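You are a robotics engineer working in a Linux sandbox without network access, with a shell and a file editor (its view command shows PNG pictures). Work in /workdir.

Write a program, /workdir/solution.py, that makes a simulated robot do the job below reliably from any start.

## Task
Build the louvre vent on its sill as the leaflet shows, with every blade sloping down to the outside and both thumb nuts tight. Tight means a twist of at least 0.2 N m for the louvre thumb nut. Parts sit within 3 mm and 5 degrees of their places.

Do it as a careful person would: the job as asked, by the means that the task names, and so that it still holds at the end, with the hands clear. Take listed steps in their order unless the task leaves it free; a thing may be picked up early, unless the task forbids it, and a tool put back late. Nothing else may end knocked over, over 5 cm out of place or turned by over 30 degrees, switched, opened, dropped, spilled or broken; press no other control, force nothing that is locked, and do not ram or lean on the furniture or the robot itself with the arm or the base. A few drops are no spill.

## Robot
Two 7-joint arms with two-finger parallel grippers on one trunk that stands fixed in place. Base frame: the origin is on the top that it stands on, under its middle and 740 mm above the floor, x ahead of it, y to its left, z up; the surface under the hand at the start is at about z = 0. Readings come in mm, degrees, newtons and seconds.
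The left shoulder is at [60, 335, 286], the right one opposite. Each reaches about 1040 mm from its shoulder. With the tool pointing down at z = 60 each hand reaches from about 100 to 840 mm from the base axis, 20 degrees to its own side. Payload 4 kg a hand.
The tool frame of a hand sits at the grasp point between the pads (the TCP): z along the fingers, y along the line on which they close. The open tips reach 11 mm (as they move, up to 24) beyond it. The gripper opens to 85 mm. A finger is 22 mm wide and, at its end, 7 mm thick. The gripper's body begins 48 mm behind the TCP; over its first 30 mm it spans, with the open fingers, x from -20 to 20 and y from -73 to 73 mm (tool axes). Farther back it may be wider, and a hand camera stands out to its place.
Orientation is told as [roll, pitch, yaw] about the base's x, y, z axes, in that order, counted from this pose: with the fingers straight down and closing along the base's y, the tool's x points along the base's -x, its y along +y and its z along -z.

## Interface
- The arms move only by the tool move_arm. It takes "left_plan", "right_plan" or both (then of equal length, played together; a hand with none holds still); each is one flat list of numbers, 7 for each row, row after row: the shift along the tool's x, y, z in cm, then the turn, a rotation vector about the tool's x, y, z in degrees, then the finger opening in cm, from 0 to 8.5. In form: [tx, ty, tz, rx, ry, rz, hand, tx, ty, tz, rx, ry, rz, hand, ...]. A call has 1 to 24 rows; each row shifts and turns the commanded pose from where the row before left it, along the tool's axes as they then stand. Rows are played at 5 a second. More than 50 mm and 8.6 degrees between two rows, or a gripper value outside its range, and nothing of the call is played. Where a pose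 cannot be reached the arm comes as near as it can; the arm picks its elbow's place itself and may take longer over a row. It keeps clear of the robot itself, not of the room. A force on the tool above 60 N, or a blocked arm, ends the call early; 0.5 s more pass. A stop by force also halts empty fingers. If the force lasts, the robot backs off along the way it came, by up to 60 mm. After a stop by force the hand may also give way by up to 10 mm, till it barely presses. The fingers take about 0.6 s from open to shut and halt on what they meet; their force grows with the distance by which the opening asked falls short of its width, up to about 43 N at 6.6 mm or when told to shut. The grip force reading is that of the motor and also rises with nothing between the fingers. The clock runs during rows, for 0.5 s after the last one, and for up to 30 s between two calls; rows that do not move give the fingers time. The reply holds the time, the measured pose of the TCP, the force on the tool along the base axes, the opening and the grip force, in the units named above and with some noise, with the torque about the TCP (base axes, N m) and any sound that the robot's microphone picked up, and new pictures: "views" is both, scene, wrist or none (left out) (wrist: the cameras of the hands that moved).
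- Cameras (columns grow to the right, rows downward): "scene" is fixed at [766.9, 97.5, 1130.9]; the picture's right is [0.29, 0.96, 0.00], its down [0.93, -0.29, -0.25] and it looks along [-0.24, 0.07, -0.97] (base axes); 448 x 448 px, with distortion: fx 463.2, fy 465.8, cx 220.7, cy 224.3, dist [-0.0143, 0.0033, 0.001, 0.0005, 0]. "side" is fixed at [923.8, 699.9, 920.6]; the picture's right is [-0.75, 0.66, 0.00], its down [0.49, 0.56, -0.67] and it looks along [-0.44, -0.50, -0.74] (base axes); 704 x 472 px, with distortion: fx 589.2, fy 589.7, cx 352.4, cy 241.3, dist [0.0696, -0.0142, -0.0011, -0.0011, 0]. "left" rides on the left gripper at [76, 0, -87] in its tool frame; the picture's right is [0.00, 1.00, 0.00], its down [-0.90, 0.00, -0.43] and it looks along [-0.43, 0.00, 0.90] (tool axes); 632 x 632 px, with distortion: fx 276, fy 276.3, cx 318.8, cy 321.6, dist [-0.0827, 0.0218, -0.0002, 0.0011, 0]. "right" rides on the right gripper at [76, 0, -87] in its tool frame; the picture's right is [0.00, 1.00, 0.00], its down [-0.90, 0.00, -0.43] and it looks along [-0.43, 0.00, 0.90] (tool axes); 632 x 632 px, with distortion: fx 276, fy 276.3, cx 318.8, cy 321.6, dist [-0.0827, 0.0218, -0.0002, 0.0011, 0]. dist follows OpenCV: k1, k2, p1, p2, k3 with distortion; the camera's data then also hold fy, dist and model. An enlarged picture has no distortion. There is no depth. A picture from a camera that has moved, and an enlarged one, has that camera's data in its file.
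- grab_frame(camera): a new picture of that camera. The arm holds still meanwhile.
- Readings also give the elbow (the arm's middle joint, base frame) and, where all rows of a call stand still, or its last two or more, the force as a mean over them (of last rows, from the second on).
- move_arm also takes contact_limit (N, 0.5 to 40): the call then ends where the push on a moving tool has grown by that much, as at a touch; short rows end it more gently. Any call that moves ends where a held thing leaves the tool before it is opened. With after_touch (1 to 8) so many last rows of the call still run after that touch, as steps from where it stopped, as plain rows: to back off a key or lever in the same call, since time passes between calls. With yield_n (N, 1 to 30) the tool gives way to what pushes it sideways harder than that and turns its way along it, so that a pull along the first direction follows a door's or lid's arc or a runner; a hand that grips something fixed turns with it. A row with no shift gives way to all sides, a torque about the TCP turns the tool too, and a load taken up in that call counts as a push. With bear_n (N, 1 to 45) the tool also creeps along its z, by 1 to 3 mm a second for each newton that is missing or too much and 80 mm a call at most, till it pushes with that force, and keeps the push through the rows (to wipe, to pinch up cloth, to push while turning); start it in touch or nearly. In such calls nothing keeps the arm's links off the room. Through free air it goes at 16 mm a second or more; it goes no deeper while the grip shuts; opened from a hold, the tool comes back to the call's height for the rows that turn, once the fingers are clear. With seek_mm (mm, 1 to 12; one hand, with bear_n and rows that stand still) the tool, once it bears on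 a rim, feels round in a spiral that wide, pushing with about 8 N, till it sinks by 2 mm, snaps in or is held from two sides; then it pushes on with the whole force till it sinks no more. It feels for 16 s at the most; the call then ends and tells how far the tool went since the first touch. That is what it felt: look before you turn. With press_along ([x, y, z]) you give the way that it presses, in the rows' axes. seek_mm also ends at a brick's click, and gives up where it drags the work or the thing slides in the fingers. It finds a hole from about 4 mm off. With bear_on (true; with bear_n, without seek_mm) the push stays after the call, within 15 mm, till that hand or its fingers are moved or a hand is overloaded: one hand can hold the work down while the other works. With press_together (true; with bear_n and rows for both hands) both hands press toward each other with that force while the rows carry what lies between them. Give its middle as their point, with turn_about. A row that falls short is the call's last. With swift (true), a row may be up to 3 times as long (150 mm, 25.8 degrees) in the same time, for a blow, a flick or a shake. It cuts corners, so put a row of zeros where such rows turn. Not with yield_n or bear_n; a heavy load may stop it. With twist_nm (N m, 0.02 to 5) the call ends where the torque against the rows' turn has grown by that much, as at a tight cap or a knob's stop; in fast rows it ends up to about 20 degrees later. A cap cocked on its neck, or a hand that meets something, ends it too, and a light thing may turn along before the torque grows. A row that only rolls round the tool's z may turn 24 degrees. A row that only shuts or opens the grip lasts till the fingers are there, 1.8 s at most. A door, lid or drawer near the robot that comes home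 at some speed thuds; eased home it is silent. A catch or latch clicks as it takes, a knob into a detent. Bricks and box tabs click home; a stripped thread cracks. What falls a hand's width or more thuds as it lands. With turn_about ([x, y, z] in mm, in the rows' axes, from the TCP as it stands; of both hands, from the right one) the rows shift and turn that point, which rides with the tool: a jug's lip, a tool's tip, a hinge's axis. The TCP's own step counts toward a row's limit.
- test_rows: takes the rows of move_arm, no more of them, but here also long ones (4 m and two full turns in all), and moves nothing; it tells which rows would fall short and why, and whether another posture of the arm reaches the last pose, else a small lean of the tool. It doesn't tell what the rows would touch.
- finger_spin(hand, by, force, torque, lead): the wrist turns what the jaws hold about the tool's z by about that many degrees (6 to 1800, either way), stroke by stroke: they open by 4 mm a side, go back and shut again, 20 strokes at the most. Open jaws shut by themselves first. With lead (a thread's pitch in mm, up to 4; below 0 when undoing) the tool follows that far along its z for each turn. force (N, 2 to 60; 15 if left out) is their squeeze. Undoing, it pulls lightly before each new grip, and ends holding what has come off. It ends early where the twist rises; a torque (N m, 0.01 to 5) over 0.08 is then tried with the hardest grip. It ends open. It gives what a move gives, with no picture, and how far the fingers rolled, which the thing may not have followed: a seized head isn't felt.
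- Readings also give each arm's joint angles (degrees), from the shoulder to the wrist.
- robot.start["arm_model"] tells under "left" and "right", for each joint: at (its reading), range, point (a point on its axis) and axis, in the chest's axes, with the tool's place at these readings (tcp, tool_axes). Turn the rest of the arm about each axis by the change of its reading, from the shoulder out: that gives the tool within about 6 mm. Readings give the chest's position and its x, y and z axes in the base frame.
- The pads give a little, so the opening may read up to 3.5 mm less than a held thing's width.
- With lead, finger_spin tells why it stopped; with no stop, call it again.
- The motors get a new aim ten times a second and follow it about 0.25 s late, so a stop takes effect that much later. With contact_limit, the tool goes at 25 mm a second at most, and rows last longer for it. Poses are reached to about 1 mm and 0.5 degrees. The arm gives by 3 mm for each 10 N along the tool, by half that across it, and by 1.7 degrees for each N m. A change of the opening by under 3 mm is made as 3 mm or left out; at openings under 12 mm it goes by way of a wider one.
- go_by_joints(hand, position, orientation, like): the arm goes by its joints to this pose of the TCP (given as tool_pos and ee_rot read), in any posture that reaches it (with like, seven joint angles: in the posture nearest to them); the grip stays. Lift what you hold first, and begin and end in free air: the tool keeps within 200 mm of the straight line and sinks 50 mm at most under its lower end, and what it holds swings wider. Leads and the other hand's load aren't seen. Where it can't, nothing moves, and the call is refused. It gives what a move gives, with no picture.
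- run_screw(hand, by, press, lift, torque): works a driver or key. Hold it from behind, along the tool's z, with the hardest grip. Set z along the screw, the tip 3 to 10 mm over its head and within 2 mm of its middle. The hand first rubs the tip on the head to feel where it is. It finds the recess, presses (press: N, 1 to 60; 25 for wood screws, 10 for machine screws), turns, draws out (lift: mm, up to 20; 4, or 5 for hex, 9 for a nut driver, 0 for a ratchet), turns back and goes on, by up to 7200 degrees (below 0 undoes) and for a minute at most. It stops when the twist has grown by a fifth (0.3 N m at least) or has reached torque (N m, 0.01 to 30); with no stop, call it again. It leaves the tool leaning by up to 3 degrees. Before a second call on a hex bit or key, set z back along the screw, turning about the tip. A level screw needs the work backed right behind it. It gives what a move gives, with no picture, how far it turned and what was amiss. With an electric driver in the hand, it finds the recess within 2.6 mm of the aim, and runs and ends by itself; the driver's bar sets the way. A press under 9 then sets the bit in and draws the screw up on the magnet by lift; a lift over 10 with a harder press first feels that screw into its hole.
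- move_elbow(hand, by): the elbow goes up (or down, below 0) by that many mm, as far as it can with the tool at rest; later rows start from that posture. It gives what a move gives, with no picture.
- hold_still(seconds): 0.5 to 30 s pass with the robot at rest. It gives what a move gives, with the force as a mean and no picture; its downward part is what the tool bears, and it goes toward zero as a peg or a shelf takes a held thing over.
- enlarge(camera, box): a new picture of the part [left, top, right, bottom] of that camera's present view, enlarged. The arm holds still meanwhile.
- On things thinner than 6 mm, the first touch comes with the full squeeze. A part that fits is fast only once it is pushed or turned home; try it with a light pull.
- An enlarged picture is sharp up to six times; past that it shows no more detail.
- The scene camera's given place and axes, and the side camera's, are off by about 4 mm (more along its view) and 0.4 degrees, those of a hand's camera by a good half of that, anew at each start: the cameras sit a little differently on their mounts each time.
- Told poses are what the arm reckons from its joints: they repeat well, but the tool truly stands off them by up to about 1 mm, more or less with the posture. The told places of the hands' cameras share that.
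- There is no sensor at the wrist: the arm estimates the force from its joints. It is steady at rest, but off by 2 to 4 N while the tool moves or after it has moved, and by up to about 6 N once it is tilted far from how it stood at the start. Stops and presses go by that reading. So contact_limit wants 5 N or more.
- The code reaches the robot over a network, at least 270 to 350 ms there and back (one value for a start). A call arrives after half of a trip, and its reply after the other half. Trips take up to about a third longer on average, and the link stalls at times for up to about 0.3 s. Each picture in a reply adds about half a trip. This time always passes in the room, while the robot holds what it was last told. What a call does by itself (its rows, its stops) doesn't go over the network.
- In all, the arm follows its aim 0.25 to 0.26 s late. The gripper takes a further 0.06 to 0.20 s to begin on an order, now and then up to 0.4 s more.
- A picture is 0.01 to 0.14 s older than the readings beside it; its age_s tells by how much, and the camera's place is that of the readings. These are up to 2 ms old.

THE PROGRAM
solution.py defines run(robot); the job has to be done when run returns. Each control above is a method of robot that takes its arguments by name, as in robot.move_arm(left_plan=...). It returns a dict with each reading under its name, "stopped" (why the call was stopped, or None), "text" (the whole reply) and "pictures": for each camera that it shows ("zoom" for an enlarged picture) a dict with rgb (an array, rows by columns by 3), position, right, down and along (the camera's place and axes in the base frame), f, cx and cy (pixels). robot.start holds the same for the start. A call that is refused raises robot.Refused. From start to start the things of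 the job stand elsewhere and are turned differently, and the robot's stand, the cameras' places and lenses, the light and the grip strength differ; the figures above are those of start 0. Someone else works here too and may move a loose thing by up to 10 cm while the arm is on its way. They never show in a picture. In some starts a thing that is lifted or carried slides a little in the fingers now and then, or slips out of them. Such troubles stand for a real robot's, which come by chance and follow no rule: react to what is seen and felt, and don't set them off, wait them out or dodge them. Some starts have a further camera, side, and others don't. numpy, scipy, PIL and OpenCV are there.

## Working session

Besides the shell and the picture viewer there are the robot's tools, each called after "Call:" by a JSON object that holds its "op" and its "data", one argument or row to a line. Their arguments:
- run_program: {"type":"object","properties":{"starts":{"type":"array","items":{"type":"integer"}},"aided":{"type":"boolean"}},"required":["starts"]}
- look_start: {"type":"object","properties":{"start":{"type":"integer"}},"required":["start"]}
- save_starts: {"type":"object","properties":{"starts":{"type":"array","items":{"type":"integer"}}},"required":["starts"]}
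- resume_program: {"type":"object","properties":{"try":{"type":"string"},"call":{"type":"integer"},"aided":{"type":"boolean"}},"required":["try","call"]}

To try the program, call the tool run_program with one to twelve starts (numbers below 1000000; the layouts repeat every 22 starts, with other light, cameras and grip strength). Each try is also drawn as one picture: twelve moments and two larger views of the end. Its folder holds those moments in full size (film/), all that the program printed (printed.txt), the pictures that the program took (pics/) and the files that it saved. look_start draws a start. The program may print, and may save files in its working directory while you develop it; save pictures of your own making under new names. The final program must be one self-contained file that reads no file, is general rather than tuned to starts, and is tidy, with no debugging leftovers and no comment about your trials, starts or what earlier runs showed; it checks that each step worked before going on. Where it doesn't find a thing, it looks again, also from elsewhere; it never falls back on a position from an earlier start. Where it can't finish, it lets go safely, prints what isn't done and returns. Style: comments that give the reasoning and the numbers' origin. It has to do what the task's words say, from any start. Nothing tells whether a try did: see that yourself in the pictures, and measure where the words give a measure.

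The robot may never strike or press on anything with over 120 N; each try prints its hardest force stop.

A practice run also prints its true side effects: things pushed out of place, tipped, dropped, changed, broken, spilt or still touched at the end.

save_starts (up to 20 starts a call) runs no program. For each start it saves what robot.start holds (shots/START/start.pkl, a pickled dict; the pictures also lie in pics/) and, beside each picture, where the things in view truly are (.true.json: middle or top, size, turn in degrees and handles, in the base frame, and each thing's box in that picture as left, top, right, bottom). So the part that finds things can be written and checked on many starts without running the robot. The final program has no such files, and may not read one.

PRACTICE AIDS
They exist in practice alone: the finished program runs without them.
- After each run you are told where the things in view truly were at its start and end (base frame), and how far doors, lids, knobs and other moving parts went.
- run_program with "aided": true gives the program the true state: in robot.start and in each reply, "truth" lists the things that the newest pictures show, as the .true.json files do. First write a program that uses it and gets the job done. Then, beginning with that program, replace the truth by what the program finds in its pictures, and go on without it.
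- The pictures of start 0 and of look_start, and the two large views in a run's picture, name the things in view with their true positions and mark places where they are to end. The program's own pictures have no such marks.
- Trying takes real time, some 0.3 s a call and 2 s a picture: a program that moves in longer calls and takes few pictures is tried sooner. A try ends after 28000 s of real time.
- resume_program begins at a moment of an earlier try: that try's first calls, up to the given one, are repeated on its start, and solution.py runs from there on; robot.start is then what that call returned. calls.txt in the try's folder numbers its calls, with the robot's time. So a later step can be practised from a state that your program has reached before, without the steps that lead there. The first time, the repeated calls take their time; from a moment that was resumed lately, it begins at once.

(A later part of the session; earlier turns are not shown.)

```bash
cd /workdir && cat src/c_vision.py
```

```text
# -------------------------------------------------------------------------------------- vision

BINS = 8    # edge directions told apart in the search
CAMERA_SLACK = (2.0, 2.0, 3.0, 0.3, 0.3, 0.3)   # how far a hand's camera may sit off its told pose


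class Picture:
    """One picture with its camera.  Work is done on the logarithm of the colours, so that an
    edge or a hue counts the same in shade as in light."""

    def __init__(self, data, wood=None, fix=np.eye(4)):
        self.told = pose(data['position'], Rotation.from_matrix(
            np.array([data['right'], data['down'], data['along']]).T).as_matrix())
        self.focal = np.array([data['f'], data.get('fy', data['f'])])
        self.centre = np.array([data['cx'], data['cy']])
        self.dist = data.get('dist')
        self.rgb = np.asarray(data['rgb'], np.uint8)
        self.size = np.array(self.rgb.shape[1::-1])
        self.free = np.ones(self.rgb.shape[:2], np.uint8)   # 0 where the robot is in the way
        self.cache = {}
        self.set_fix(fix)
        self.wood = self.table_colour(wood)

    def set_fix(self, fix):
        self.frame = self.told @ fix
        self.eye = self.frame[:3, 3]

    def project(self, points, frame=None):
        frame = self.frame if frame is None else frame
        local = (points - frame[:3, 3]) @ frame[:3, :3]
        xy = np.clip(local[..., :2] / np.maximum(local[..., 2:], 1.0), -2, 2)
        if self.dist is not None:
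            k1, k2, p1, p2, k3 = self.dist
            x, y = xy[..., 0], xy[..., 1]
            r = x * x + y * y
            grow = 1 + r * (k1 + r * (k2 + r * k3))
            xy = np.stack([x * grow + 2 * p1 * x * y + p2 * (r + 2 * x * x),
                           y * grow + p1 * (r + 2 * y * y) + 2 * p2 * x * y], -1)
        return xy * self.focal + self.centre

    def scale(self, point):
        """Pixels per mm at a point."""
        return self.focal[0] / max((point - self.eye) @ self.frame[:3, 2], 30.0)

    def sample(self, image, uv, smooth=True):
        maps = np.ascontiguousarray(uv, np.float32).reshape(-1, uv.shape[-2], 2)
        out = cv2.remap(image, maps, None, cv2.INTER_LINEAR if smooth else cv2.INTER_NEAREST,
                        borderMode=cv2.BORDER_REPLICATE if smooth else cv2.BORDER_CONSTANT)
        return out.reshape(uv.shape[:-1] + image.shape[2:])

    def shows(self, points):
        uv = self.project(points)
        return (self.sample(self.free, uv, False) > 0) & ((uv > 3) & (uv < self.size - 4)).all(-1)

    def cover(self, corners):
        """Marks the outline of something that hides what lies behind it."""
        if ((corners - self.eye) @ self.frame[:3, 2]).max() > 0:
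            cv2.fillConvexPoly(self.free, cv2.convexHull(self.project(corners).astype(np.int32)), 0)

    def smooth(self, blur, part=np.s_[:]):
        # The offset of 10 grey levels keeps the grain of black areas from counting as edges.
        return cv2.GaussianBlur(self.rgb[part].astype(np.float32), (0, 0), blur) + 10

    def log(self, blur, step=1):
        return np.log(self.smooth(blur)[::step, ::step])

    def table_colour(self, known):
        """The table's colour, against which all others are told: the warmest third of what lies
        in front of the robot, or what matches the hue that this camera is known to give it."""
        if known is None:
            log = self.log(1.0)
            grid = np.stack(np.meshgrid(np.arange(60, 620, 6.0), np.arange(-350, 400, 6.0), [0.0]), -1).reshape(-1, 3)
            colours = self.sample(log, self.project(grid))[self.shows(grid)]
            colours = colours if len(colours) > 200 else log[::6, ::6].reshape(-1, 3)
            warmth = colours @ [2, -1, -1]
            return np.median(colours[warmth >= np.percentile(warmth, 65)], 0)
        colours = self.log(1.0, 6).reshape(-1, 3) - known
        alike = np.abs(colours - colours[:, 1:2]).max(1) < 0.08
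        return known + (np.median(colours[alike, 1]) if alike.sum() > 300 else 0)

    def paint(self, colour, uv):
        """How much these pixels look like this colour, 0 to 1.  Against the table, the parts'
        red/green and blue/green ratios measure (logarithms): green -0.7, 0.1; holders -0.17, 0.4;
        blades -0.1, 0.2; brass 0, -0.4."""
        if colour not in self.cache:
            d = self.log(1.0) - self.wood.astype(np.float32)
            light, red, blue = d[..., 1], d[..., 0] - d[..., 1], d[..., 2] - d[..., 1]
            plain = ramp(red, -0.45, -0.3)
            self.cache[colour] = np.uint8(255 * {
                'green': lambda: ramp(-red - 0.4 * blue, 0.1, 0.28),
                'black': lambda: plain * ramp(blue, 0.1, 0.24) * ramp(-light, 0.15, 0.55),
                'grey': lambda: plain * ramp(blue, 0.12, 0.26) * ramp(light, -1.1, -0.7),
                'cream': lambda: plain * ramp(blue - red, 0.08, 0.2) * ramp(-blue, -0.42, -0.32) * ramp(light, -0.6, 0.1),
                'brass': lambda: np.maximum(ramp(-blue, 0.08, 0.25), ramp(light, 0.45, 0.7)) * plain,
            }[colour]())
        return self.sample(self.cache[colour], uv) / np.float32(255)

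    def evidence(self, tolerance):
        """For each edge direction, how surely (0 to 255) there is such an edge within this many
        pixels; and how many pixels make one cell of these maps."""
        step = max(1, round(tolerance / 1.4))
        spread = tolerance > 0.5
        if (step, spread) not in self.cache:
            log = self.log(max(0.8, 0.5 * step), step)
            gx, gy = cv2.Sobel(log, -1, 1, 0, scale=0.25), cv2.Sobel(log, -1, 0, 1, scale=0.25)
            xx, xy, yy = (gx * gx).mean(2), (gx * gy).mean(2), (gy * gy).mean(2)
            maps = []
            for a in np.arange(BINS) * np.pi / BINS:
                c, s = np.float32(np.cos(a)), np.float32(np.sin(a))
                across = np.maximum(c * c * xx + 2 * c * s * xy + s * s * yy, 0)
                edge = np.maximum(np.sqrt(across) - 1.5 * np.sqrt(np.maximum(xx + yy - across, 0)) - 0.015, 0)
                edge = edge / (edge + 0.07)
                if spread:
                    edge = 0.7 * cv2.dilate(edge, cv2.getStructuringElement(cv2.MORPH_CROSS, (3, 3))) + 0.3 * cv2.blur(edge, (3, 3))
                maps.append(np.uint8(255 * edge))
            self.cache[step, spread] = np.array(maps)
        return self.cache[step, spread], step


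def edge_samples(picture, shape, T, others=(), most=None):
    """The shape's visible edge samples: points, pixels, normals in the picture (pointing out of
    the shape where they are outline), whether they are outline, and their indices."""
    index, outline = shape.edges_seen(T, picture.eye, others)
    if most and len(index) > most:
        keep = np.linspace(0, len(index) - 1, most).astype(int)
        index, outline = index[keep], outline[keep]
    points = carry(T, shape.points[index])
    uv = picture.project(points)
    along = picture.project(points + 0.2 * shape.tangents[index] @ T[:3, :3].T) - uv
    normals = along[:, ::-1] * [1, -1] / np.maximum(np.linalg.norm(along, axis=1, keepdims=True), 1e-9)
    out = picture.project(points + 0.2 * shape.faces[index].sum(1) @ T[:3, :3].T) - uv
    normals[(normals * out).sum(1) < 0] *= -1
    return points, uv, normals, outline, index


def match(picture, shape, T, shifts, tolerance, others=()):
    """How well the shape fits the picture, 0 to 1, for each of these shifts (n, 3) of its pose.

    Edges count most; its colour has to fill the outline and to end there.  What is hidden or
    outside the picture counts as a poor match, so that a clear view wins over a doubtful one."""
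    points, uv, normals, outline, index = edge_samples(picture, shape, T, others, 160)
    if len(points) < 12:
        return np.zeros(len(shifts))
    scale = picture.scale(points.mean(0))
    maps, step = picture.evidence(tolerance * scale)

    def shifted(points, uv):
        rates = np.stack([picture.project(points + e) - uv for e in np.eye(3)], 1)
        return (uv[:, None] + shifts @ rates).astype(np.float32)

    def mean(values, uv, weights, unknown):
        seen = picture.sample(picture.free, uv, False)
        return weights @ np.where(seen, values, unknown) / max(weights.sum(), 1e-9)

    at = shifted(points, uv)
    bins = np.round(np.arctan2(normals[:, 1], normals[:, 0]) * BINS / np.pi).astype(int) % BINS
    cell = np.clip(np.rint(at / step).astype(np.int32), 0, np.array(maps.shape[:0:-1]) - 1)
    weights = shape.length[index] * np.where(shape.rim[index], 1.5, np.where(outline, 1.0, 0.6))
    edges = mean(maps[bins[:, None], cell[..., 1], cell[..., 0]] / 255, at, weights, 0.3)
    body = carry(T, shape.inside)
    body = body[~blocked(body, picture.eye, others)]
    fill = beyond = 0.5
    if len(body):
        within = shifted(body, picture.project(body))
        fill = mean(picture.paint(shape.colour, within), within, np.ones(len(body)), 0.4)
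    if outline.any():
        past = at[outline] + (normals[outline] * (2 + 2 * tolerance * scale))[:, None].astype(np.float32)
        beyond = mean(picture.paint(shape.colour, past), past, np.ones(len(past)), 0.5)
    return edges * (0.35 + 0.65 * fill) * (1 - 0.3 * beyond)


def search(pictures, shape, T, axis, turns, plane, reach, step, others=()):
    """The best match among turns about an axis through the shape's middle and shifts of up to
    reach along the two directions of a plane.  Gives the score and the pose."""
    steps = np.arange(-round(reach / step), round(reach / step) + 1) * step
    shifts = np.array(list(itertools.product(steps, steps))) @ np.array(plane)
    middle = pose(carry(T, shape.middle))
    best = (-1.0, T)
    for degrees in turns:
        turned = middle @ turn(axis, degrees) @ inverse(middle) @ T
        scores = np.mean([match(p, shape, turned, shifts, 0.7 * step, others) for p in pictures], 0)
        if scores.max() > best[0]:
            best = (float(scores.max()), pose(shifts[scores.argmax()]) @ turned)
    return best


def home_in(pictures, shape, T, axis, plane, reach, swing, others=(), finest=0.6):
    """search in ever finer steps, from a pose that is right within reach and swing."""
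    middle = carry(T, shape.middle)
    finest = max(finest, 0.7 / max(p.scale(middle) for p in pictures))
    arm = np.linalg.norm(np.cross(carry(T, shape.corners) - middle, axis), axis=1).max()
    step = max(reach / 6, finest)
    while True:
        degrees = np.degrees(1.6 * step / arm)
        n = int(np.ceil(swing / degrees))
        turns = np.arange(-n, n + 1) * swing / max(n, 1)
        score, T = search(pictures, shape, T, axis, turns, plane, reach, step, others)
        if step <= finest:
            return score, T
        reach, swing, step = 1.5 * step, min(swing, 1.2 * degrees), max(step / 2.5, finest)


def proposals(pictures, shape, rest, middle, reach, count):
    """Poses on the table, within reach of middle, where the shape's colour fills its outline.

    The pictures are laid out on level planes, where moving the shape only shifts its points."""
    cell = 4.0 if shape.radius < 100 else 7.0
    pad = int(shape.radius / cell) + 6
    n = int(reach / cell)
    steps = np.arange(-n - pad, n + pad + 1) * cell
    grid = np.stack(np.meshgrid(middle[0] + steps, middle[1] + steps, indexing='ij'), -1)
    rest = pose(-carry(rest, shape.middle) * [1, 1, 0]) @ rest
    inside, corners = carry(rest, shape.inside), carry(rest, shape.corners)
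    (x0, y0, _), (x1, y1, top) = corners.min(0) - 9, corners.max(0) + [9, 9, 0]
    around = [(x, y, top) for s in np.linspace(0, 1, 5) for x, y in (
        (x0 + s * (x1 - x0), y0), (x0 + s * (x1 - x0), y1), (x0, y0 + s * (y1 - y0)), (x1, y0 + s * (y1 - y0)))]
    around, against = (carry(rest, shape.stripes[1]), 1.0) if shape.stripes else (around, 0.7)
    points = np.r_[inside, around]
    weights = np.r_[np.full(len(inside), 1 / len(inside)), np.full(len(around), -against / len(around))]
    rise = max(8.0, top / 8)
    levels = np.round(points[:, 2] / rise).astype(int)
    planes = {}
    for level in set(levels):
        at = np.dstack([grid, np.full(grid.shape[:2], level * rise)])
        total, views = 0.02, 0.1
        for picture in pictures:
            uv = picture.project(at)
            # Steep views count most: in them things hide least of each other.
            seen = picture.sample(picture.free, uv, False) * unit(picture.eye - at)[..., 2] ** 4
            total, views = total + seen * picture.paint(shape.colour, uv), views + seen
        planes[level] = cv2.blur((total / views).astype(np.float32), (2, 2))
    yaws = np.arange(0, 360, 30 if shape.radius < 40 else 15 if shape.radius < 100 else 6)
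    scores = np.zeros((len(yaws), 2 * n + 1, 2 * n + 1), np.float32)
    for score, yaw in zip(scores, yaws):
        cells = np.round(carry(turn(Z, yaw), points)[:, :2] / cell).astype(int).clip(-pad, pad) + pad
        for (i, j), level, weight in zip(cells, levels, weights):
            score += np.float32(weight) * planes[level][i:i + 2 * n + 1, j:j + 2 * n + 1]
    best = scores.max(0)
    peaks = np.argwhere((best >= ndimage.maximum_filter(best, 7)) & (best > 0.06))
    peaks = sorted(peaks, key=lambda p: -best[tuple(p)])[:count]
    return [shift(*grid[i + pad, j + pad]) @ turn(Z, yaws[scores[:, i, j].argmax()]) @ rest for i, j in peaks]


def in_sight(picture, shape, T, others=()):
    """The share of the shape that the picture would show."""
    body = carry(T, shape.inside)
    return np.mean(picture.shows(body) & ~blocked(body, picture.eye, others))


def best_views(pictures, shape, T, others=(), most=3):
    """The pictures that show most of the shape, largest and from above."""
    middle = carry(T, shape.middle)
    worth = [in_sight(p, shape, T, others) ** 2 * np.sqrt(min(p.scale(middle), 2)) * unit(p.eye - middle)[2]
             for p in pictures]
    return [pictures[k] for k in np.argsort(worth)[::-1][:most] if worth[k] > max(0.5 * max(worth), 0.1)]


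def in_the_way(things, shape, T, pictures):
    """The solids of those things that may hide some of the shape in these pictures."""
    middle, solids = carry(T, shape.middle), []
    rays = np.concatenate([np.linspace(middle, middle + 400 * unit(p.eye - middle), 30) for p in pictures])
    for thing in things:
        if point_gaps(rays, thing.boxes()).min() < shape.radius + 15:
            solids += thing.solids()
    return solids


def detect(pictures, kind, middle, reach, count, rest=np.eye(4), things=()):
    """Up to count (score, pose) of a kind of thing that rests on the table, the best first.
    things: what is known to be there; it hides what is behind it and takes up its room."""
    shape = SHAPES[kind]
    small = shape.radius < 100
    found = []
    for T in proposals(pictures, shape, rest, middle, reach, 2 * count + 6):
        centre = carry(T, shape.middle)
        if any(point_gaps(centre[None], thing.boxes()).min() < 1 for thing in things if thing.kind != 'rack'):
            continue
        views = best_views(pictures, shape, T, in_the_way(things, shape, T, pictures))
        if views:
            others = in_the_way(things, shape, T, views)
            swing = 0 if spins_freely(kind, T) else 180 if shape.radius < 40 else 12
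            for flip in (0, 180) if kind == 'sill' else (0,):
                found.append(home_in(views, shape, T @ turn(Z, flip), Z, (X, Y), 12 if small else 30, swing, others, 1.0))
    kept = []
    for score, T in sorted(found, key=lambda f: -f[0]):
        taken = [(kind, other) for _, other in kept] + [(t.kind, t.pose) for t in things if t.kind != 'rack']
        if not any(overlap(kind, T, *other) for other in taken):
            kept.append((score, T))
    return kept[:count]


def find_leaflet(pictures):
    """The leaflet's pose, by the layout of its print: the outline alone is too often hidden.
    Gives it as detect does; the score is the factor by which it beats the best pose elsewhere."""
    x, up = np.meshgrid(np.arange(-200, 201, 12.5), np.arange(10, 300, 17.0))
    ink = np.clip(sum(share * ramp(x, a - 6, a + 6) * ramp(-x, -b - 6, -b + 6) * ramp(up, c - 6, c + 6)
                      * ramp(-up, -d - 6, -d + 6) for a, b, c, d, share in PRINT), 0, 1)
    ink -= ndimage.gaussian_filter(ink, 1.8)
    points = carry(LEAN_BACK, np.dstack([x, 0 * x, up]))
    cell, pad = 7.0, 42
    grid = np.stack(np.meshgrid(np.arange(-350 - pad * cell, 950 + pad * cell, cell),
                                np.arange(-750 - pad * cell, 750 + pad * cell, cell), indexing='ij'), -1)
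    n, m = grid.shape[0] - 2 * pad, grid.shape[1] - 2 * pad
    planes = np.zeros((len(points),) + grid.shape[:2], np.float32)
    for picture in pictures:
        grey = picture.log(1.5)[..., 1].copy()
        for plane, row in zip(planes, points):
            at = np.dstack([grid, np.full(grid.shape[:2], row[0, 2])])
            light = picture.sample(grey, picture.project(at))
            plane += picture.shows(at) * np.tanh(3 * (cv2.GaussianBlur(light, (0, 0), 3.5) - light))
    yaws = np.arange(0, 360, 3)
    scores = np.zeros((len(yaws), n, m), np.float32)
    for score, yaw in zip(scores, yaws):
        cells = np.round(carry(turn(Z, yaw), points)[..., :2] / cell).astype(int) + pad
        for row, k in zip(*np.nonzero(np.abs(ink) > 0.12)):
            i, j = cells[row, k]
            score += np.float32(ink[row, k]) * planes[row, i:i + n, j:j + m]
    k, i, j = np.unravel_index(scores.argmax(), scores.shape)
    best = scores.max()
    scores[:, max(i - 6, 0):i + 7, max(j - 6, 0):j + 7] = 0
    T = shift(*grid[i + pad, j + pad]) @ turn(Z, yaws[k])
    return [(best / scores.max(), refine(pictures, SHAPES['leaflet'], T, (8, 8, 0, 0, 0, 3), 14)[0])]


def overlap(kind_a, A, kind_b, B):
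    a, b = move_boxes(A, SHAPES[kind_a].boxes), move_boxes(B, SHAPES[kind_b].boxes)
    margin = 8 if kind_a == kind_b == 'blade' else -5
    return box_gaps(np.repeat(a, len(b), 0), np.tile(b, (len(a), 1))).min() < margin


def edges_across(picture, uv, normals, span, width):
    """The edges within span pixels along each normal: their offsets and strengths, (n, k) each."""
    step = max(0.5, span / 14)
    t = np.arange(-16, 17) * step
    sideways = np.linspace(-width, width, 5)[:, None, None, None] * (normals[:, None, ::-1] * [1, -1])
    at = uv[:, None] + t[:, None] * normals[:, None] + sideways
    (left, top), (right, bottom) = (np.maximum(limit, 0).astype(int) for limit in (at.min((0, 1, 2)) - 4, at.max((0, 1, 2)) + 5))
    profile = picture.sample(picture.smooth(max(0.6, 0.8 * step), np.s_[top:bottom, left:right]), at - (left, top)).mean(0)
    slope = np.linalg.norm(profile[:, 2:] - profile[:, :-2], axis=-1)
    before, here, after = slope[:, :-2], slope[:, 1:-1], slope[:, 2:]
    peak = (here > before) & (here >= after)
    offsets = t[2:-2] + step * np.where(peak, (before - after) / np.minimum(2 * (before + after - 2 * here), -1e-6), 0)
    contrast = np.maximum(here / np.linalg.norm(profile[:, 2:-2], axis=-1) - 0.012, 0)
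    return offsets, peak * contrast / (contrast + 0.08)


def refine(pictures, shape, T, slack, span, others=(), frame=None, calibrate=False):
    """Least-squares fit of the shape's edges to the pictures, from a pose that is right within
    span mm.  slack: how far the pose may be off (0: not at all) along and about the axes of frame,
    else its own through its middle.  With calibrate, the camera's seat on the hand is fitted too.

    Gives the pose and the share of the visible edges that was found on it."""
    first, pivot = T, pose(shape.middle) if frame is None else inverse(T) @ frame
    prior = np.r_[np.maximum(slack, 1e-4), CAMERA_SLACK if calibrate else np.full(6, 1e-4)]
    share = 0.0
    for blur in span * 0.5 ** np.arange(1, max(2.5, np.log2(span / 0.12))):
        lines = []
        for picture in pictures:
            points, uv, normals, outline, index = edge_samples(picture, shape, T, others)
            keep = picture.shows(points) if len(points) else []
            if np.sum(keep) < 5:
                continue
            points, uv, normals, index = points[keep], uv[keep], normals[keep], index[keep]
            scale = picture.scale(points.mean(0))
            sigma = max(blur * scale, 0.5)
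            offsets, strengths = edges_across(picture, uv, normals, 3 * sigma, min(0.4 * shape.length.mean() * scale, 8))
            # How each point's place across its edge changes with the pose and with the camera's seat.
            pull = np.stack([((picture.project(points + 0.1 * e) - uv) * normals).sum(1) for e in np.eye(3)], 1) * 10
            rates = [sign * np.c_[pull @ F[:3, :3], np.radians(np.cross(points - F[:3, 3], pull)) @ F[:3, :3]]
                     for sign, F in ((1, T @ pivot), (-1, picture.frame))]
            # A picture's errors are not independent: it counts as 40 points at the most.
            worth = np.where(outline[keep] | shape.rim[index], 1.0, 0.6) * min(1, 40 / len(points))
            lines.append((np.hstack(rates), offsets, strengths, np.full(len(points), sigma), worth))
        if not lines:
            return T, 0.0
        rates, offsets, strengths, sigma, worth = (np.concatenate(a) for a in zip(*lines))
        fix = inverse(pictures[0].told) @ pictures[0].frame
        gone = np.r_[apart(first @ pivot, T @ pivot), apart(np.eye(4), fix) * calibrate]
        change = np.zeros(12)
        for _ in range(6):
            near = strengths * np.exp(-0.5 * ((offsets - (rates @ change)[:, None]) / sigma[:, None]) ** 2)
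            total = near.sum(1)
            weights = worth * total / (total + 0.15) / sigma ** 2
            change = np.linalg.solve((rates.T * weights) @ rates + np.diag(prior ** -2.0),
                                     (rates.T * weights) @ ((near * offsets).sum(1) / (total + 1e-9)) - gone / prior ** 2)
        share = float(worth @ (total > 0.1) / worth.sum())
        T = T @ pivot @ twist(change[:6]) @ inverse(pivot)
        if calibrate:
            for picture in pictures:
                picture.set_fix(fix @ twist(change[6:]))
    return T, share
```

```bash
cd /workdir && cat src/d_arm.py
```

```text
# ----------------------------------------------------------------------------------------- arms

CEILING = 205.0     # nothing on the table but the leaflet stands higher than the studs
CAMERA = pose((76, 0, -87), np.array([Y, unit((-0.902, 0, -0.432)), unit((-0.432, 0, 0.902))]).T)
# The pole in the robot's middle with its clamp, and the arms' bases (measured in pictures).
POLE = np.array([box((-20, 20), (-20, 20), (0, 1200)), box((-46, 46), (-46, 46), (0, 130))])
BASE = {s: column(60, s * 330, 46, (0, 300)) for s in (1, -1)}
BASES = np.r_[BASE[1], BASE[-1]]
# The arm that is not at work waits out to its own side, well above the table.
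PARKED = {s: pose((117, s * 655, 380), turn(Z, 180)[:3, :3] @ DOWN) for s in (1, -1)}
PARKING = {s: np.r_[column(60, s * 330, 56, (230, 770)), [box((0, 170), (s * 370, s * 730), (300, 770))]] for s in (1, -1)}


def tip_reach(gap):
    """How far the finger tips stand beyond the TCP: they swing on links 57 mm long."""
    return np.sqrt(57.15 ** 2 - (gap / 2 - 5.4) ** 2) - 32.6


@functools.cache
def hand_boxes(gap):
    """The gripper in its tool frame, measured in pictures of it from the side.  The first two
    boxes are the pads; the first seven are what its own camera sees."""
    tip, half = tip_reach(gap), gap / 2
    return np.array([box((-11, 11), (s * half, s * (half + 12)), (tip - 40, tip)) for s in (-1, 1)] + [
        box((-15, 15), (s * half, s * (half + 32)), (tip - 62, tip - 40)) for s in (-1, 1)] + [
        box((-19, 19), (s * max(half - 10, 0), s * (half + 42)), (-52, min(tip - 60, -39))) for s in (-1, 1)] + [
        box((-19, 19), (-63 - gap / 8, 63 + gap / 8), (-103, -49)),     # palm and links
        box((-54, -30), (-18, 18), (-122, -85)),                        # the box opposite the camera
        box((-13, 13), (-14, 14), (-26, 0), CAMERA @ turn(Z, 90)),      # the camera
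        box((-38, 72), (-12, 12), (-135, -100)),                        # its stalk
        box((35, 80), (-44, 44), (-168, -138))])                        # the housing above it


def hand_clearance(poses, boxes, obstacles, floor=0.0, most=40.0):
    """The least gap, up to most, between boxes that ride on the tool and the obstacles or the floor."""
    moved = move_boxes(poses, boxes)
    lowest = moved[..., 2] - (np.abs(moved[..., 12:15]) * moved[..., 3:6]).sum(-1)
    least = np.minimum(lowest.min(1) - floor, most)
    flat = moved.reshape(-1, 15)
    if len(obstacles):
        i, k = np.nonzero(point_gaps(flat[:, :3], obstacles) < most + np.linalg.norm(flat[:, 3:6], axis=1)[:, None])
        if len(i):
            np.minimum.at(least, i // len(boxes), box_gaps(flat[i], obstacles[k]))
    return least


class Chain:
    """One arm's kinematics, from the model that the robot gives.  Works on rows of joint angles."""

    def __init__(self, model, chest):
        self.at = np.array(model['at'], float)
        self.low, self.high = np.array(model['range'], float).T
        self.point = carry(chest, model['point'])
        self.axis = unit(model['axis']) @ chest[:3, :3].T
        self.tool = chest @ pose(model['tcp'], Rotation.from_matrix(np.array(model['tool_axes']).T).as_matrix())
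        # With all joints at zero the arm stands straight up; its axes are then along z, y, z, ...
        tool, points, axes = (a[0] for a in self.forward(np.zeros((1, 7))))
        self.sign = np.sign(axes[np.arange(7), [2, 1, 2, 1, 2, 1, 2]])
        self.upright = tool[:3, :3].round()
        self.shoulder = np.r_[points[0, :2], points[1, 2]]
        self.upper, self.fore, self.hand = np.diff([points[1, 2], points[3, 2], points[5, 2], tool[2, 3]])

    def forward(self, q):
        """Tool poses, and each joint's point and axis."""
        n = len(q)
        turns = Rotation.from_rotvec(((q - self.at)[..., None] * self.axis).reshape(-1, 3), degrees=True)
        turns = turns.as_matrix().reshape(n, 7, 3, 3)
        T = np.tile(np.eye(4), (n, 1, 1))
        points, axes = np.zeros((2, n, 7, 3))
        for j in range(7):
            points[:, j] = T[:, :3, :3] @ self.point[j] + T[:, :3, 3]
            axes[:, j] = T[:, :3, :3] @ self.axis[j]
            T[:, :3, :3] = T[:, :3, :3] @ turns[:, j]
            T[:, :3, 3] = points[:, j] - T[:, :3, :3] @ self.point[j]
        return T @ self.tool, points, axes

    def follow(self, q, goals, rounds=3):
        """Least joint motion from q to the goal poses, as the arm itself does it, and what is left over."""
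        for k in range(rounds + 1):
            T, points, axes = self.forward(q)
            miss = np.c_[(goals[:, :3, 3] - T[:, :3, 3]) / 300,
                         Rotation.from_matrix(goals[:, :3, :3] @ T[:, :3, :3].swapaxes(1, 2)).as_rotvec()]
            if k == rounds:
                return q, 300 * np.linalg.norm(miss, axis=1)
            J = np.concatenate([np.cross(axes, T[:, None, :3, 3] - points) / 300, axes], 2)
            step = J @ np.linalg.solve(J.swapaxes(1, 2) @ J + 4e-4 * np.eye(6), miss[..., None])
            q = q + np.degrees(step[..., 0]).clip(-25, 25)

    def postures(self, goals, swivel):
        """Joint angles for the goal poses with the elbow swung out of the upright by swivel degrees."""
        def about(axis, a):
            return Rotation.from_rotvec(a[:, None] * axis).as_matrix()

        wrist = goals[:, :3, 3] - self.hand * goals[:, :3, 2] - self.shoulder
        far = np.linalg.norm(wrist, axis=1).clip(150, self.upper + self.fore - 1)[:, None]
        line = unit(wrist)
        side = unit(np.cross(Z, line) + 1e-9)
        a = np.radians(swivel)[:, None]
        ahead = (self.upper ** 2 - self.fore ** 2 + far ** 2) / (2 * far)
        elbow = ahead * line + np.sqrt(np.maximum(self.upper ** 2 - ahead ** 2, 0)) * (
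            np.cos(a) * np.cross(line, side) + np.sin(a) * side)
        back = np.where((elbow[:, :2] * wrist[:, :2]).sum(1) < 0, -1, 1)
        q1 = np.arctan2(back * elbow[:, 1], back * elbow[:, 0])
        q2 = back * np.arccos(unit(elbow)[:, 2])
        R = about(Z, q1) @ about(Y, q2)
        fore = (unit(far * line - elbow)[:, None] @ R)[:, 0]
        q3, q4 = np.arctan2(fore[:, 1], fore[:, 0]), np.arccos(fore[:, 2].clip(-1, 1))
        M = (R @ about(Z, q3) @ about(Y, q4)).swapaxes(1, 2) @ goals[:, :3, :3] @ self.upright.T
        bend = np.where(M[:, 0, 2] < -0.3 * np.abs(M[:, 1, 2]), -1, 1)
        q5, q7 = np.arctan2(bend * M[:, 1, 2], bend * M[:, 0, 2]), np.arctan2(bend * M[:, 2, 1], -bend * M[:, 2, 0])
        q6 = bend * np.arccos(M[:, 2, 2].clip(-1, 1))
        return self.follow(np.degrees(np.c_[q1, q2, q3, q4, q5, q6, q7]) * self.sign, goals, 5)

    def spare(self, q):
        """Degrees left to the nearest joint limit; a nearly straight elbow counts as one."""
        return np.minimum(np.minimum(q - self.low, self.high - q).min(-1), (q[..., 3] - 12) / 2)

    def balls(self, q):
        """Tool poses, and the links as balls: middles (n, k, 3) and radii; upper arm first."""
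        T, points, _ = self.forward(q)
        ends = (points[:, 1], points[:, 3], points[:, 5], T[:, :3, 3] - 128 * T[:, :3, 2])
        middles, radii = [], []
        for a, b, n, radius, joint in zip(ends, ends[1:], (7, 7, 7), (48, 44, 41), (60, 50, 44)):
            middles += [a + (b - a) * k / n for k in range(1, n + 1)]
            radii += [radius] * (n - 1) + [joint]
        return T, np.stack(middles, 1), np.array(radii, float)


class Arm:
    """One arm: where it is, where it was told to be, and its moves."""

    def __init__(self, robot, name):
        start = robot.start
        self.robot, self.name, self.side = robot, name, 1 if name == 'left' else -1
        self.chain = Chain(start['arm_model'][name], pose(start['chest position'], np.array(start['chest axes']).T))
        self.lens = Picture(start['pictures'][name])
        self.fix = np.eye(4)    # from the camera's told pose to its true one
        self.bias = np.eye(4)   # from the sill's known place to where this arm saw it
        self.wood = None        # the table's colour in this camera
        self.offset = np.eye(4)         # from the tool's readings to where its camera's place puts it
        self.load = np.zeros((0, 15))   # what it holds, as boxes in the tool frame
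        self.width = 0.0                # and how wide that is between the fingers
        self.back = []                  # the poses through which it gets back to the height of travel
        self.parked = False
        self.read(start)
        self.aim, self.opening = self.tool, 85.0

    def read(self, reply):
        def get(key):
            return np.array(reply[f'{self.name}_{key}'], float)

        axes = Rotation.from_euler('xyz', get('ee_rot'), degrees=True).as_matrix() @ DOWN
        self.tool = self.offset @ pose(get('tool_pos'), axes)
        self.q, self.force, self.moment = get('joint angles'), get('ft_force'), get('moment')
        self.gap = float(get('finger_gap'))
        return reply

    def grips(self, width):
        # The pads give by up to 3.5 mm; on a thin blade they cannot give by half of it.
        return width - min(4.5, width / 2) < self.gap < width + 2

    def call(self, control, **arguments):
        """Works one of the robot's controls.  Gives why it was stopped, or None."""
        try:
            self.reply = self.read(getattr(self.robot, control)(**arguments))
        except self.robot.Refused as refusal:
            raise Refusal(f'{control} was refused: {refusal}') from None
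        stopped = self.reply['stopped']
        if self.width and (self.gap < self.width and not self.grips(self.width) or 'left the tool' in str(stopped)):
            self.aim = self.tool
            raise Slipped(f'it slipped out of the {self.name} hand')
        return stopped

    def let_go(self, opening):
        self.load, self.width = self.load[:0], 0.0
        self.move(opening=opening, rest=1)

    def picture(self, around=None):
        """A new picture from the hand's camera; with around, an enlargement that takes in these points."""
        if around is None:
            reply = self.robot.grab_frame(camera=self.name)
        else:
            uv = self.lens.project(around, self.tool @ CAMERA).clip(0, self.lens.size)
            half = np.clip(np.ptp(uv, axis=0).max() / 2 + 12, 53, self.lens.size.min() / 2)    # 53: six times
            middle = np.clip((uv.min(0) + uv.max(0)) / 2, half, self.lens.size - half)
            reply = self.robot.enlarge(camera=self.name, box=[int(v) for v in np.r_[middle - half, middle + half]])
        picture = Picture(reply['pictures'][self.name if around is None else 'zoom'], self.wood, self.fix)
        self.wood = picture.wood if self.wood is None else self.wood
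        # The tool's readings and the camera's told place differ by about a millimetre that changes
        # slowly with the posture.  Things are placed by pictures, so the camera's word holds.
        change = pose(carry(picture.told, -CAMERA[:3, 3] @ CAMERA[:3, :3]) - self.tool[:3, 3])
        self.offset, self.tool, self.aim = change @ self.offset, change @ self.tool, change @ self.aim
        return picture

    def settle(self):
        """In free air, what the arm is off its aim by stays the same over a short way: so the next
        move is reckoned from where it truly is."""
        self.aim = self.tool

    def boxes(self):
        """The arm as an obstacle for the other one."""
        T, middles, radii = self.chain.balls(self.q[None])
        links = [box(*(m[:, None] + [-r, r])) for m, r in zip(middles[0], radii + 10)]
        return np.r_[links, move_boxes(T[0], np.r_[hand_boxes(round(self.gap)), self.load])]

    def link_clearance(self, q, obstacles, floor=0.0):
        """Tool poses, and the least gap between the links and the obstacles, the floor, the arm's
        own base or the room behind the robot, of which nothing is known."""
        T, middles, radii = self.chain.balls(q)
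        flat = middles.reshape(-1, 3)
        own, other = BASE[self.side], BASE[-self.side]
        gaps = point_gaps(flat, np.r_[obstacles, other]).min(1).reshape(len(q), -1) - radii
        gaps[:, 9:] = np.minimum(gaps, point_gaps(flat, own).min(1).reshape(len(q), -1) - radii)[:, 9:]
        gaps = np.minimum(gaps, np.minimum(middles[..., 2] - floor, middles[..., 0] + 330) - radii)
        folded = np.linalg.norm(middles[:, -1, None] - middles[:, :4], axis=-1).min(1) - 130
        return T, np.minimum(gaps.min(1), folded)

    def rows(self, goals, opening, step):
        rows, at = [], self.aim
        for goal in goals:
            n = int(max(1, np.ceil(distance(at, goal) / step), np.ceil(angle(at, goal) / min(8.0, step / 4))))
            for a, b in itertools.pairwise([between(at, goal, k / n) for k in range(n + 1)]):
                rows.append(np.r_[apart(a, b) * [0.1, 0.1, 0.1, 1, 1, 1], opening / 10])
            at = goal
        return rows

    def move(self, *goals, opening=None, step=30.0, rest=0, **options):
        """Straight moves through the goal poses, then rest rows standing still.  Gives why the
        move was stopped, or None."""
        self.opening = self.opening if opening is None else opening
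        rows = self.rows(goals, self.opening, step) + [np.r_[np.zeros(6), self.opening / 10]] * rest
        goal = goals[-1] if goals else self.aim
        for k in range(0, len(rows), 24):
            plan = [float(v) for v in np.concatenate(rows[k:k + 24])]
            stopped = self.call('move_arm', **{f'{self.name}_plan': plan}, **options)
            if stopped:
                self.aim = self.tool
                return stopped
        # An arm that falls short carries on from where it is, not from what it was told.
        short = distance(self.tool, goal) > 8 or angle(self.tool, goal) > 3
        self.aim = self.tool if short else goal
        return 'the arm fell short' if short else None

    def go_by_joints(self, q):
        goal = self.chain.forward(q[None])[0][0]
        self.parked, self.back = False, []
        try:
            stopped = self.call('go_by_joints', hand=self.name, position=goal[:3, 3].tolist(), like=q.tolist(),
                                orientation=Rotation.from_matrix(goal[:3, :3] @ DOWN).as_euler('xyz', degrees=True).tolist())
        except Refusal:
            # The same way, in short straight steps.
            stopped = self.move(*self.chain.forward(np.linspace(self.q, q, int(np.abs(q - self.q).max() / 6) + 2))[0][1:])
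        self.aim = self.tool
        if stopped or distance(self.tool, goal) > 10:
            raise Trouble(f'the {self.name} arm was stopped on its way: {stopped}')


def line_of(goals, step):
    """Poses along the straight moves through the goals, at most step apart."""
    lines = [(a, b, int(max(distance(a, b) / step, angle(a, b) / 8)) + 1) for a, b in itertools.pairwise(goals)]
    return np.array([between(a, b, k / n) for a, b, n in lines for k in range(n)] + [goals[-1]])


def posture_merit(arm, q, miss, obstacles):
    """1 with 20 degrees left at every joint and 30 mm round the links; 0 or less will not do."""
    gap = arm.link_clearance(q, obstacles)[1]
    return np.min([(arm.chain.spare(q) - 4) / 16, (gap - 6) / 24, np.where(miss < 1, 1, -1)], 0).clip(None, 1)


def best_posture(arm, tools, obstacles):
    """The posture in which to begin the straight moves through these tool poses, and its merit."""
    swivel = np.array([0.0, -15, 15, -30, 30, -50, 50])
    first, miss = arm.chain.postures(np.tile(tools[0], (len(swivel), 1, 1)), swivel)
    q, merit = first, posture_merit(arm, first, miss, obstacles)
    for T in line_of(tools, 35)[1:]:
        if merit.max() <= 0:
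            break
        was = q
        q, miss = arm.chain.follow(q, np.tile(T, (len(q), 1, 1)), 2)
        # Joints that have to swing far for a short step are near a singular posture.
        merit = np.min([merit, posture_merit(arm, q, miss, obstacles), (45 - np.abs(q - was).max(1)) / 30], 0)
    merit *= 1 - np.abs(swivel) / 400
    return first[merit.argmax()], merit.max()


def route(arm, goal, obstacles, random, floor=CEILING, margin=25.0):
    """Postures that lead to the goal posture through free air above the floor height."""
    boxes = np.r_[hand_boxes(round(arm.gap)), arm.load]
    tall = obstacles[[box_corners(b)[:, 2].max() > floor for b in obstacles]]
    around = np.r_[tall, BASES]

    def gaps(q):
        T, links = arm.link_clearance(q, tall, floor)
        upright = np.where(T[:, 2, 2] < -0.3, 99, -99)   # what is held is not swung about
        return np.min([links, hand_clearance(T, boxes, around, floor), upright], 0)

    ends = np.array([arm.q, goal])
    at_ends = gaps(ends)

    def steps(a, b):
        return np.linspace(a, b, int(np.abs(b - a).max() / 3) + 2)

    def free(a, b):
        # Near an end that is itself close to something, the margin may be that small.
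        q = steps(a, b)
        need = (at_ends - 1.5 + 0.5 * np.abs(q[:, None] - ends).max(2)).min(1)
        return (gaps(q) > np.minimum(need, margin)).all()

    def raised(q, by):
        T = arm.chain.forward(q[None])[0]
        return arm.chain.follow(q[None], shift(z=by) @ T)[0][0].clip(arm.chain.low + 3, arm.chain.high - 3)

    def tree_search():
        trees = [[(arm.q, None)], [(goal, None)]]
        for k in range(1500):
            target = raised(ends[0] + random.random() * (ends[1] - ends[0]), 80)
            target = (target + random.normal(0, 10 + k / 25, 7)).clip(arm.chain.low + 6, arm.chain.high - 6)
            linked = []
            for tree in trees:
                near = int(np.argmin([np.linalg.norm((q - target)[:6]) for q, _ in tree]))
                for share in (1, 0.4, 0.15):
                    q = tree[near][0] + share * (target - tree[near][0])
                    if free(tree[near][0], q):
                        tree.append((q, near))
                        linked.append(share == 1)
                        break
            if linked == [True, True]:
                halves = [[], []]
                for tree, half in zip(trees, halves):
                    node = len(tree) - 1
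                    while node is not None:
                        half.append(tree[node][0])
                        node = tree[node][1]
                return halves[0][::-1] + halves[1][1:]
        raise Trouble(f'no free way for the {arm.name} arm')

    simple = [[arm.q, goal]] + [[arm.q, raised(ends.mean(0), h), goal] for h in (50, 100, 170)]
    simple += [[arm.q, raised(arm.q, h), raised(goal, h), goal] for h in (50, 100, 170)]
    way = next((w for w in simple if all(free(a, b) for a, b in itertools.pairwise(w))), None) or tree_search()
    short = [way[0]]
    while len(way) > 1:
        k = next(k for k in range(len(way) - 1, 0, -1) if k == 1 or free(way[0], way[k]))
        way = way[k:]
        short.append(way[0])

    def pieces(a, b):
        # go_by_joints takes only ways that keep within 200 mm of straight and sink 50 mm at most,
        # and it does not turn a joint the long way round.
        p = arm.chain.forward(np.linspace(a, b, 9))[0][:, :3, 3]
        bulge = np.linalg.norm(p - np.linspace(p[0], p[-1], 9), axis=1).max()
        if bulge < 140 and p[:, 2].min() > min(p[0, 2], p[-1, 2]) - 30 and np.abs(b - a).max() < 175:
            return [b]
        return pieces(a, (a + b) / 2) + pieces((a + b) / 2, b)

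    return [q for a, b in itertools.pairwise(short) for q in pieces(a, b)]
```

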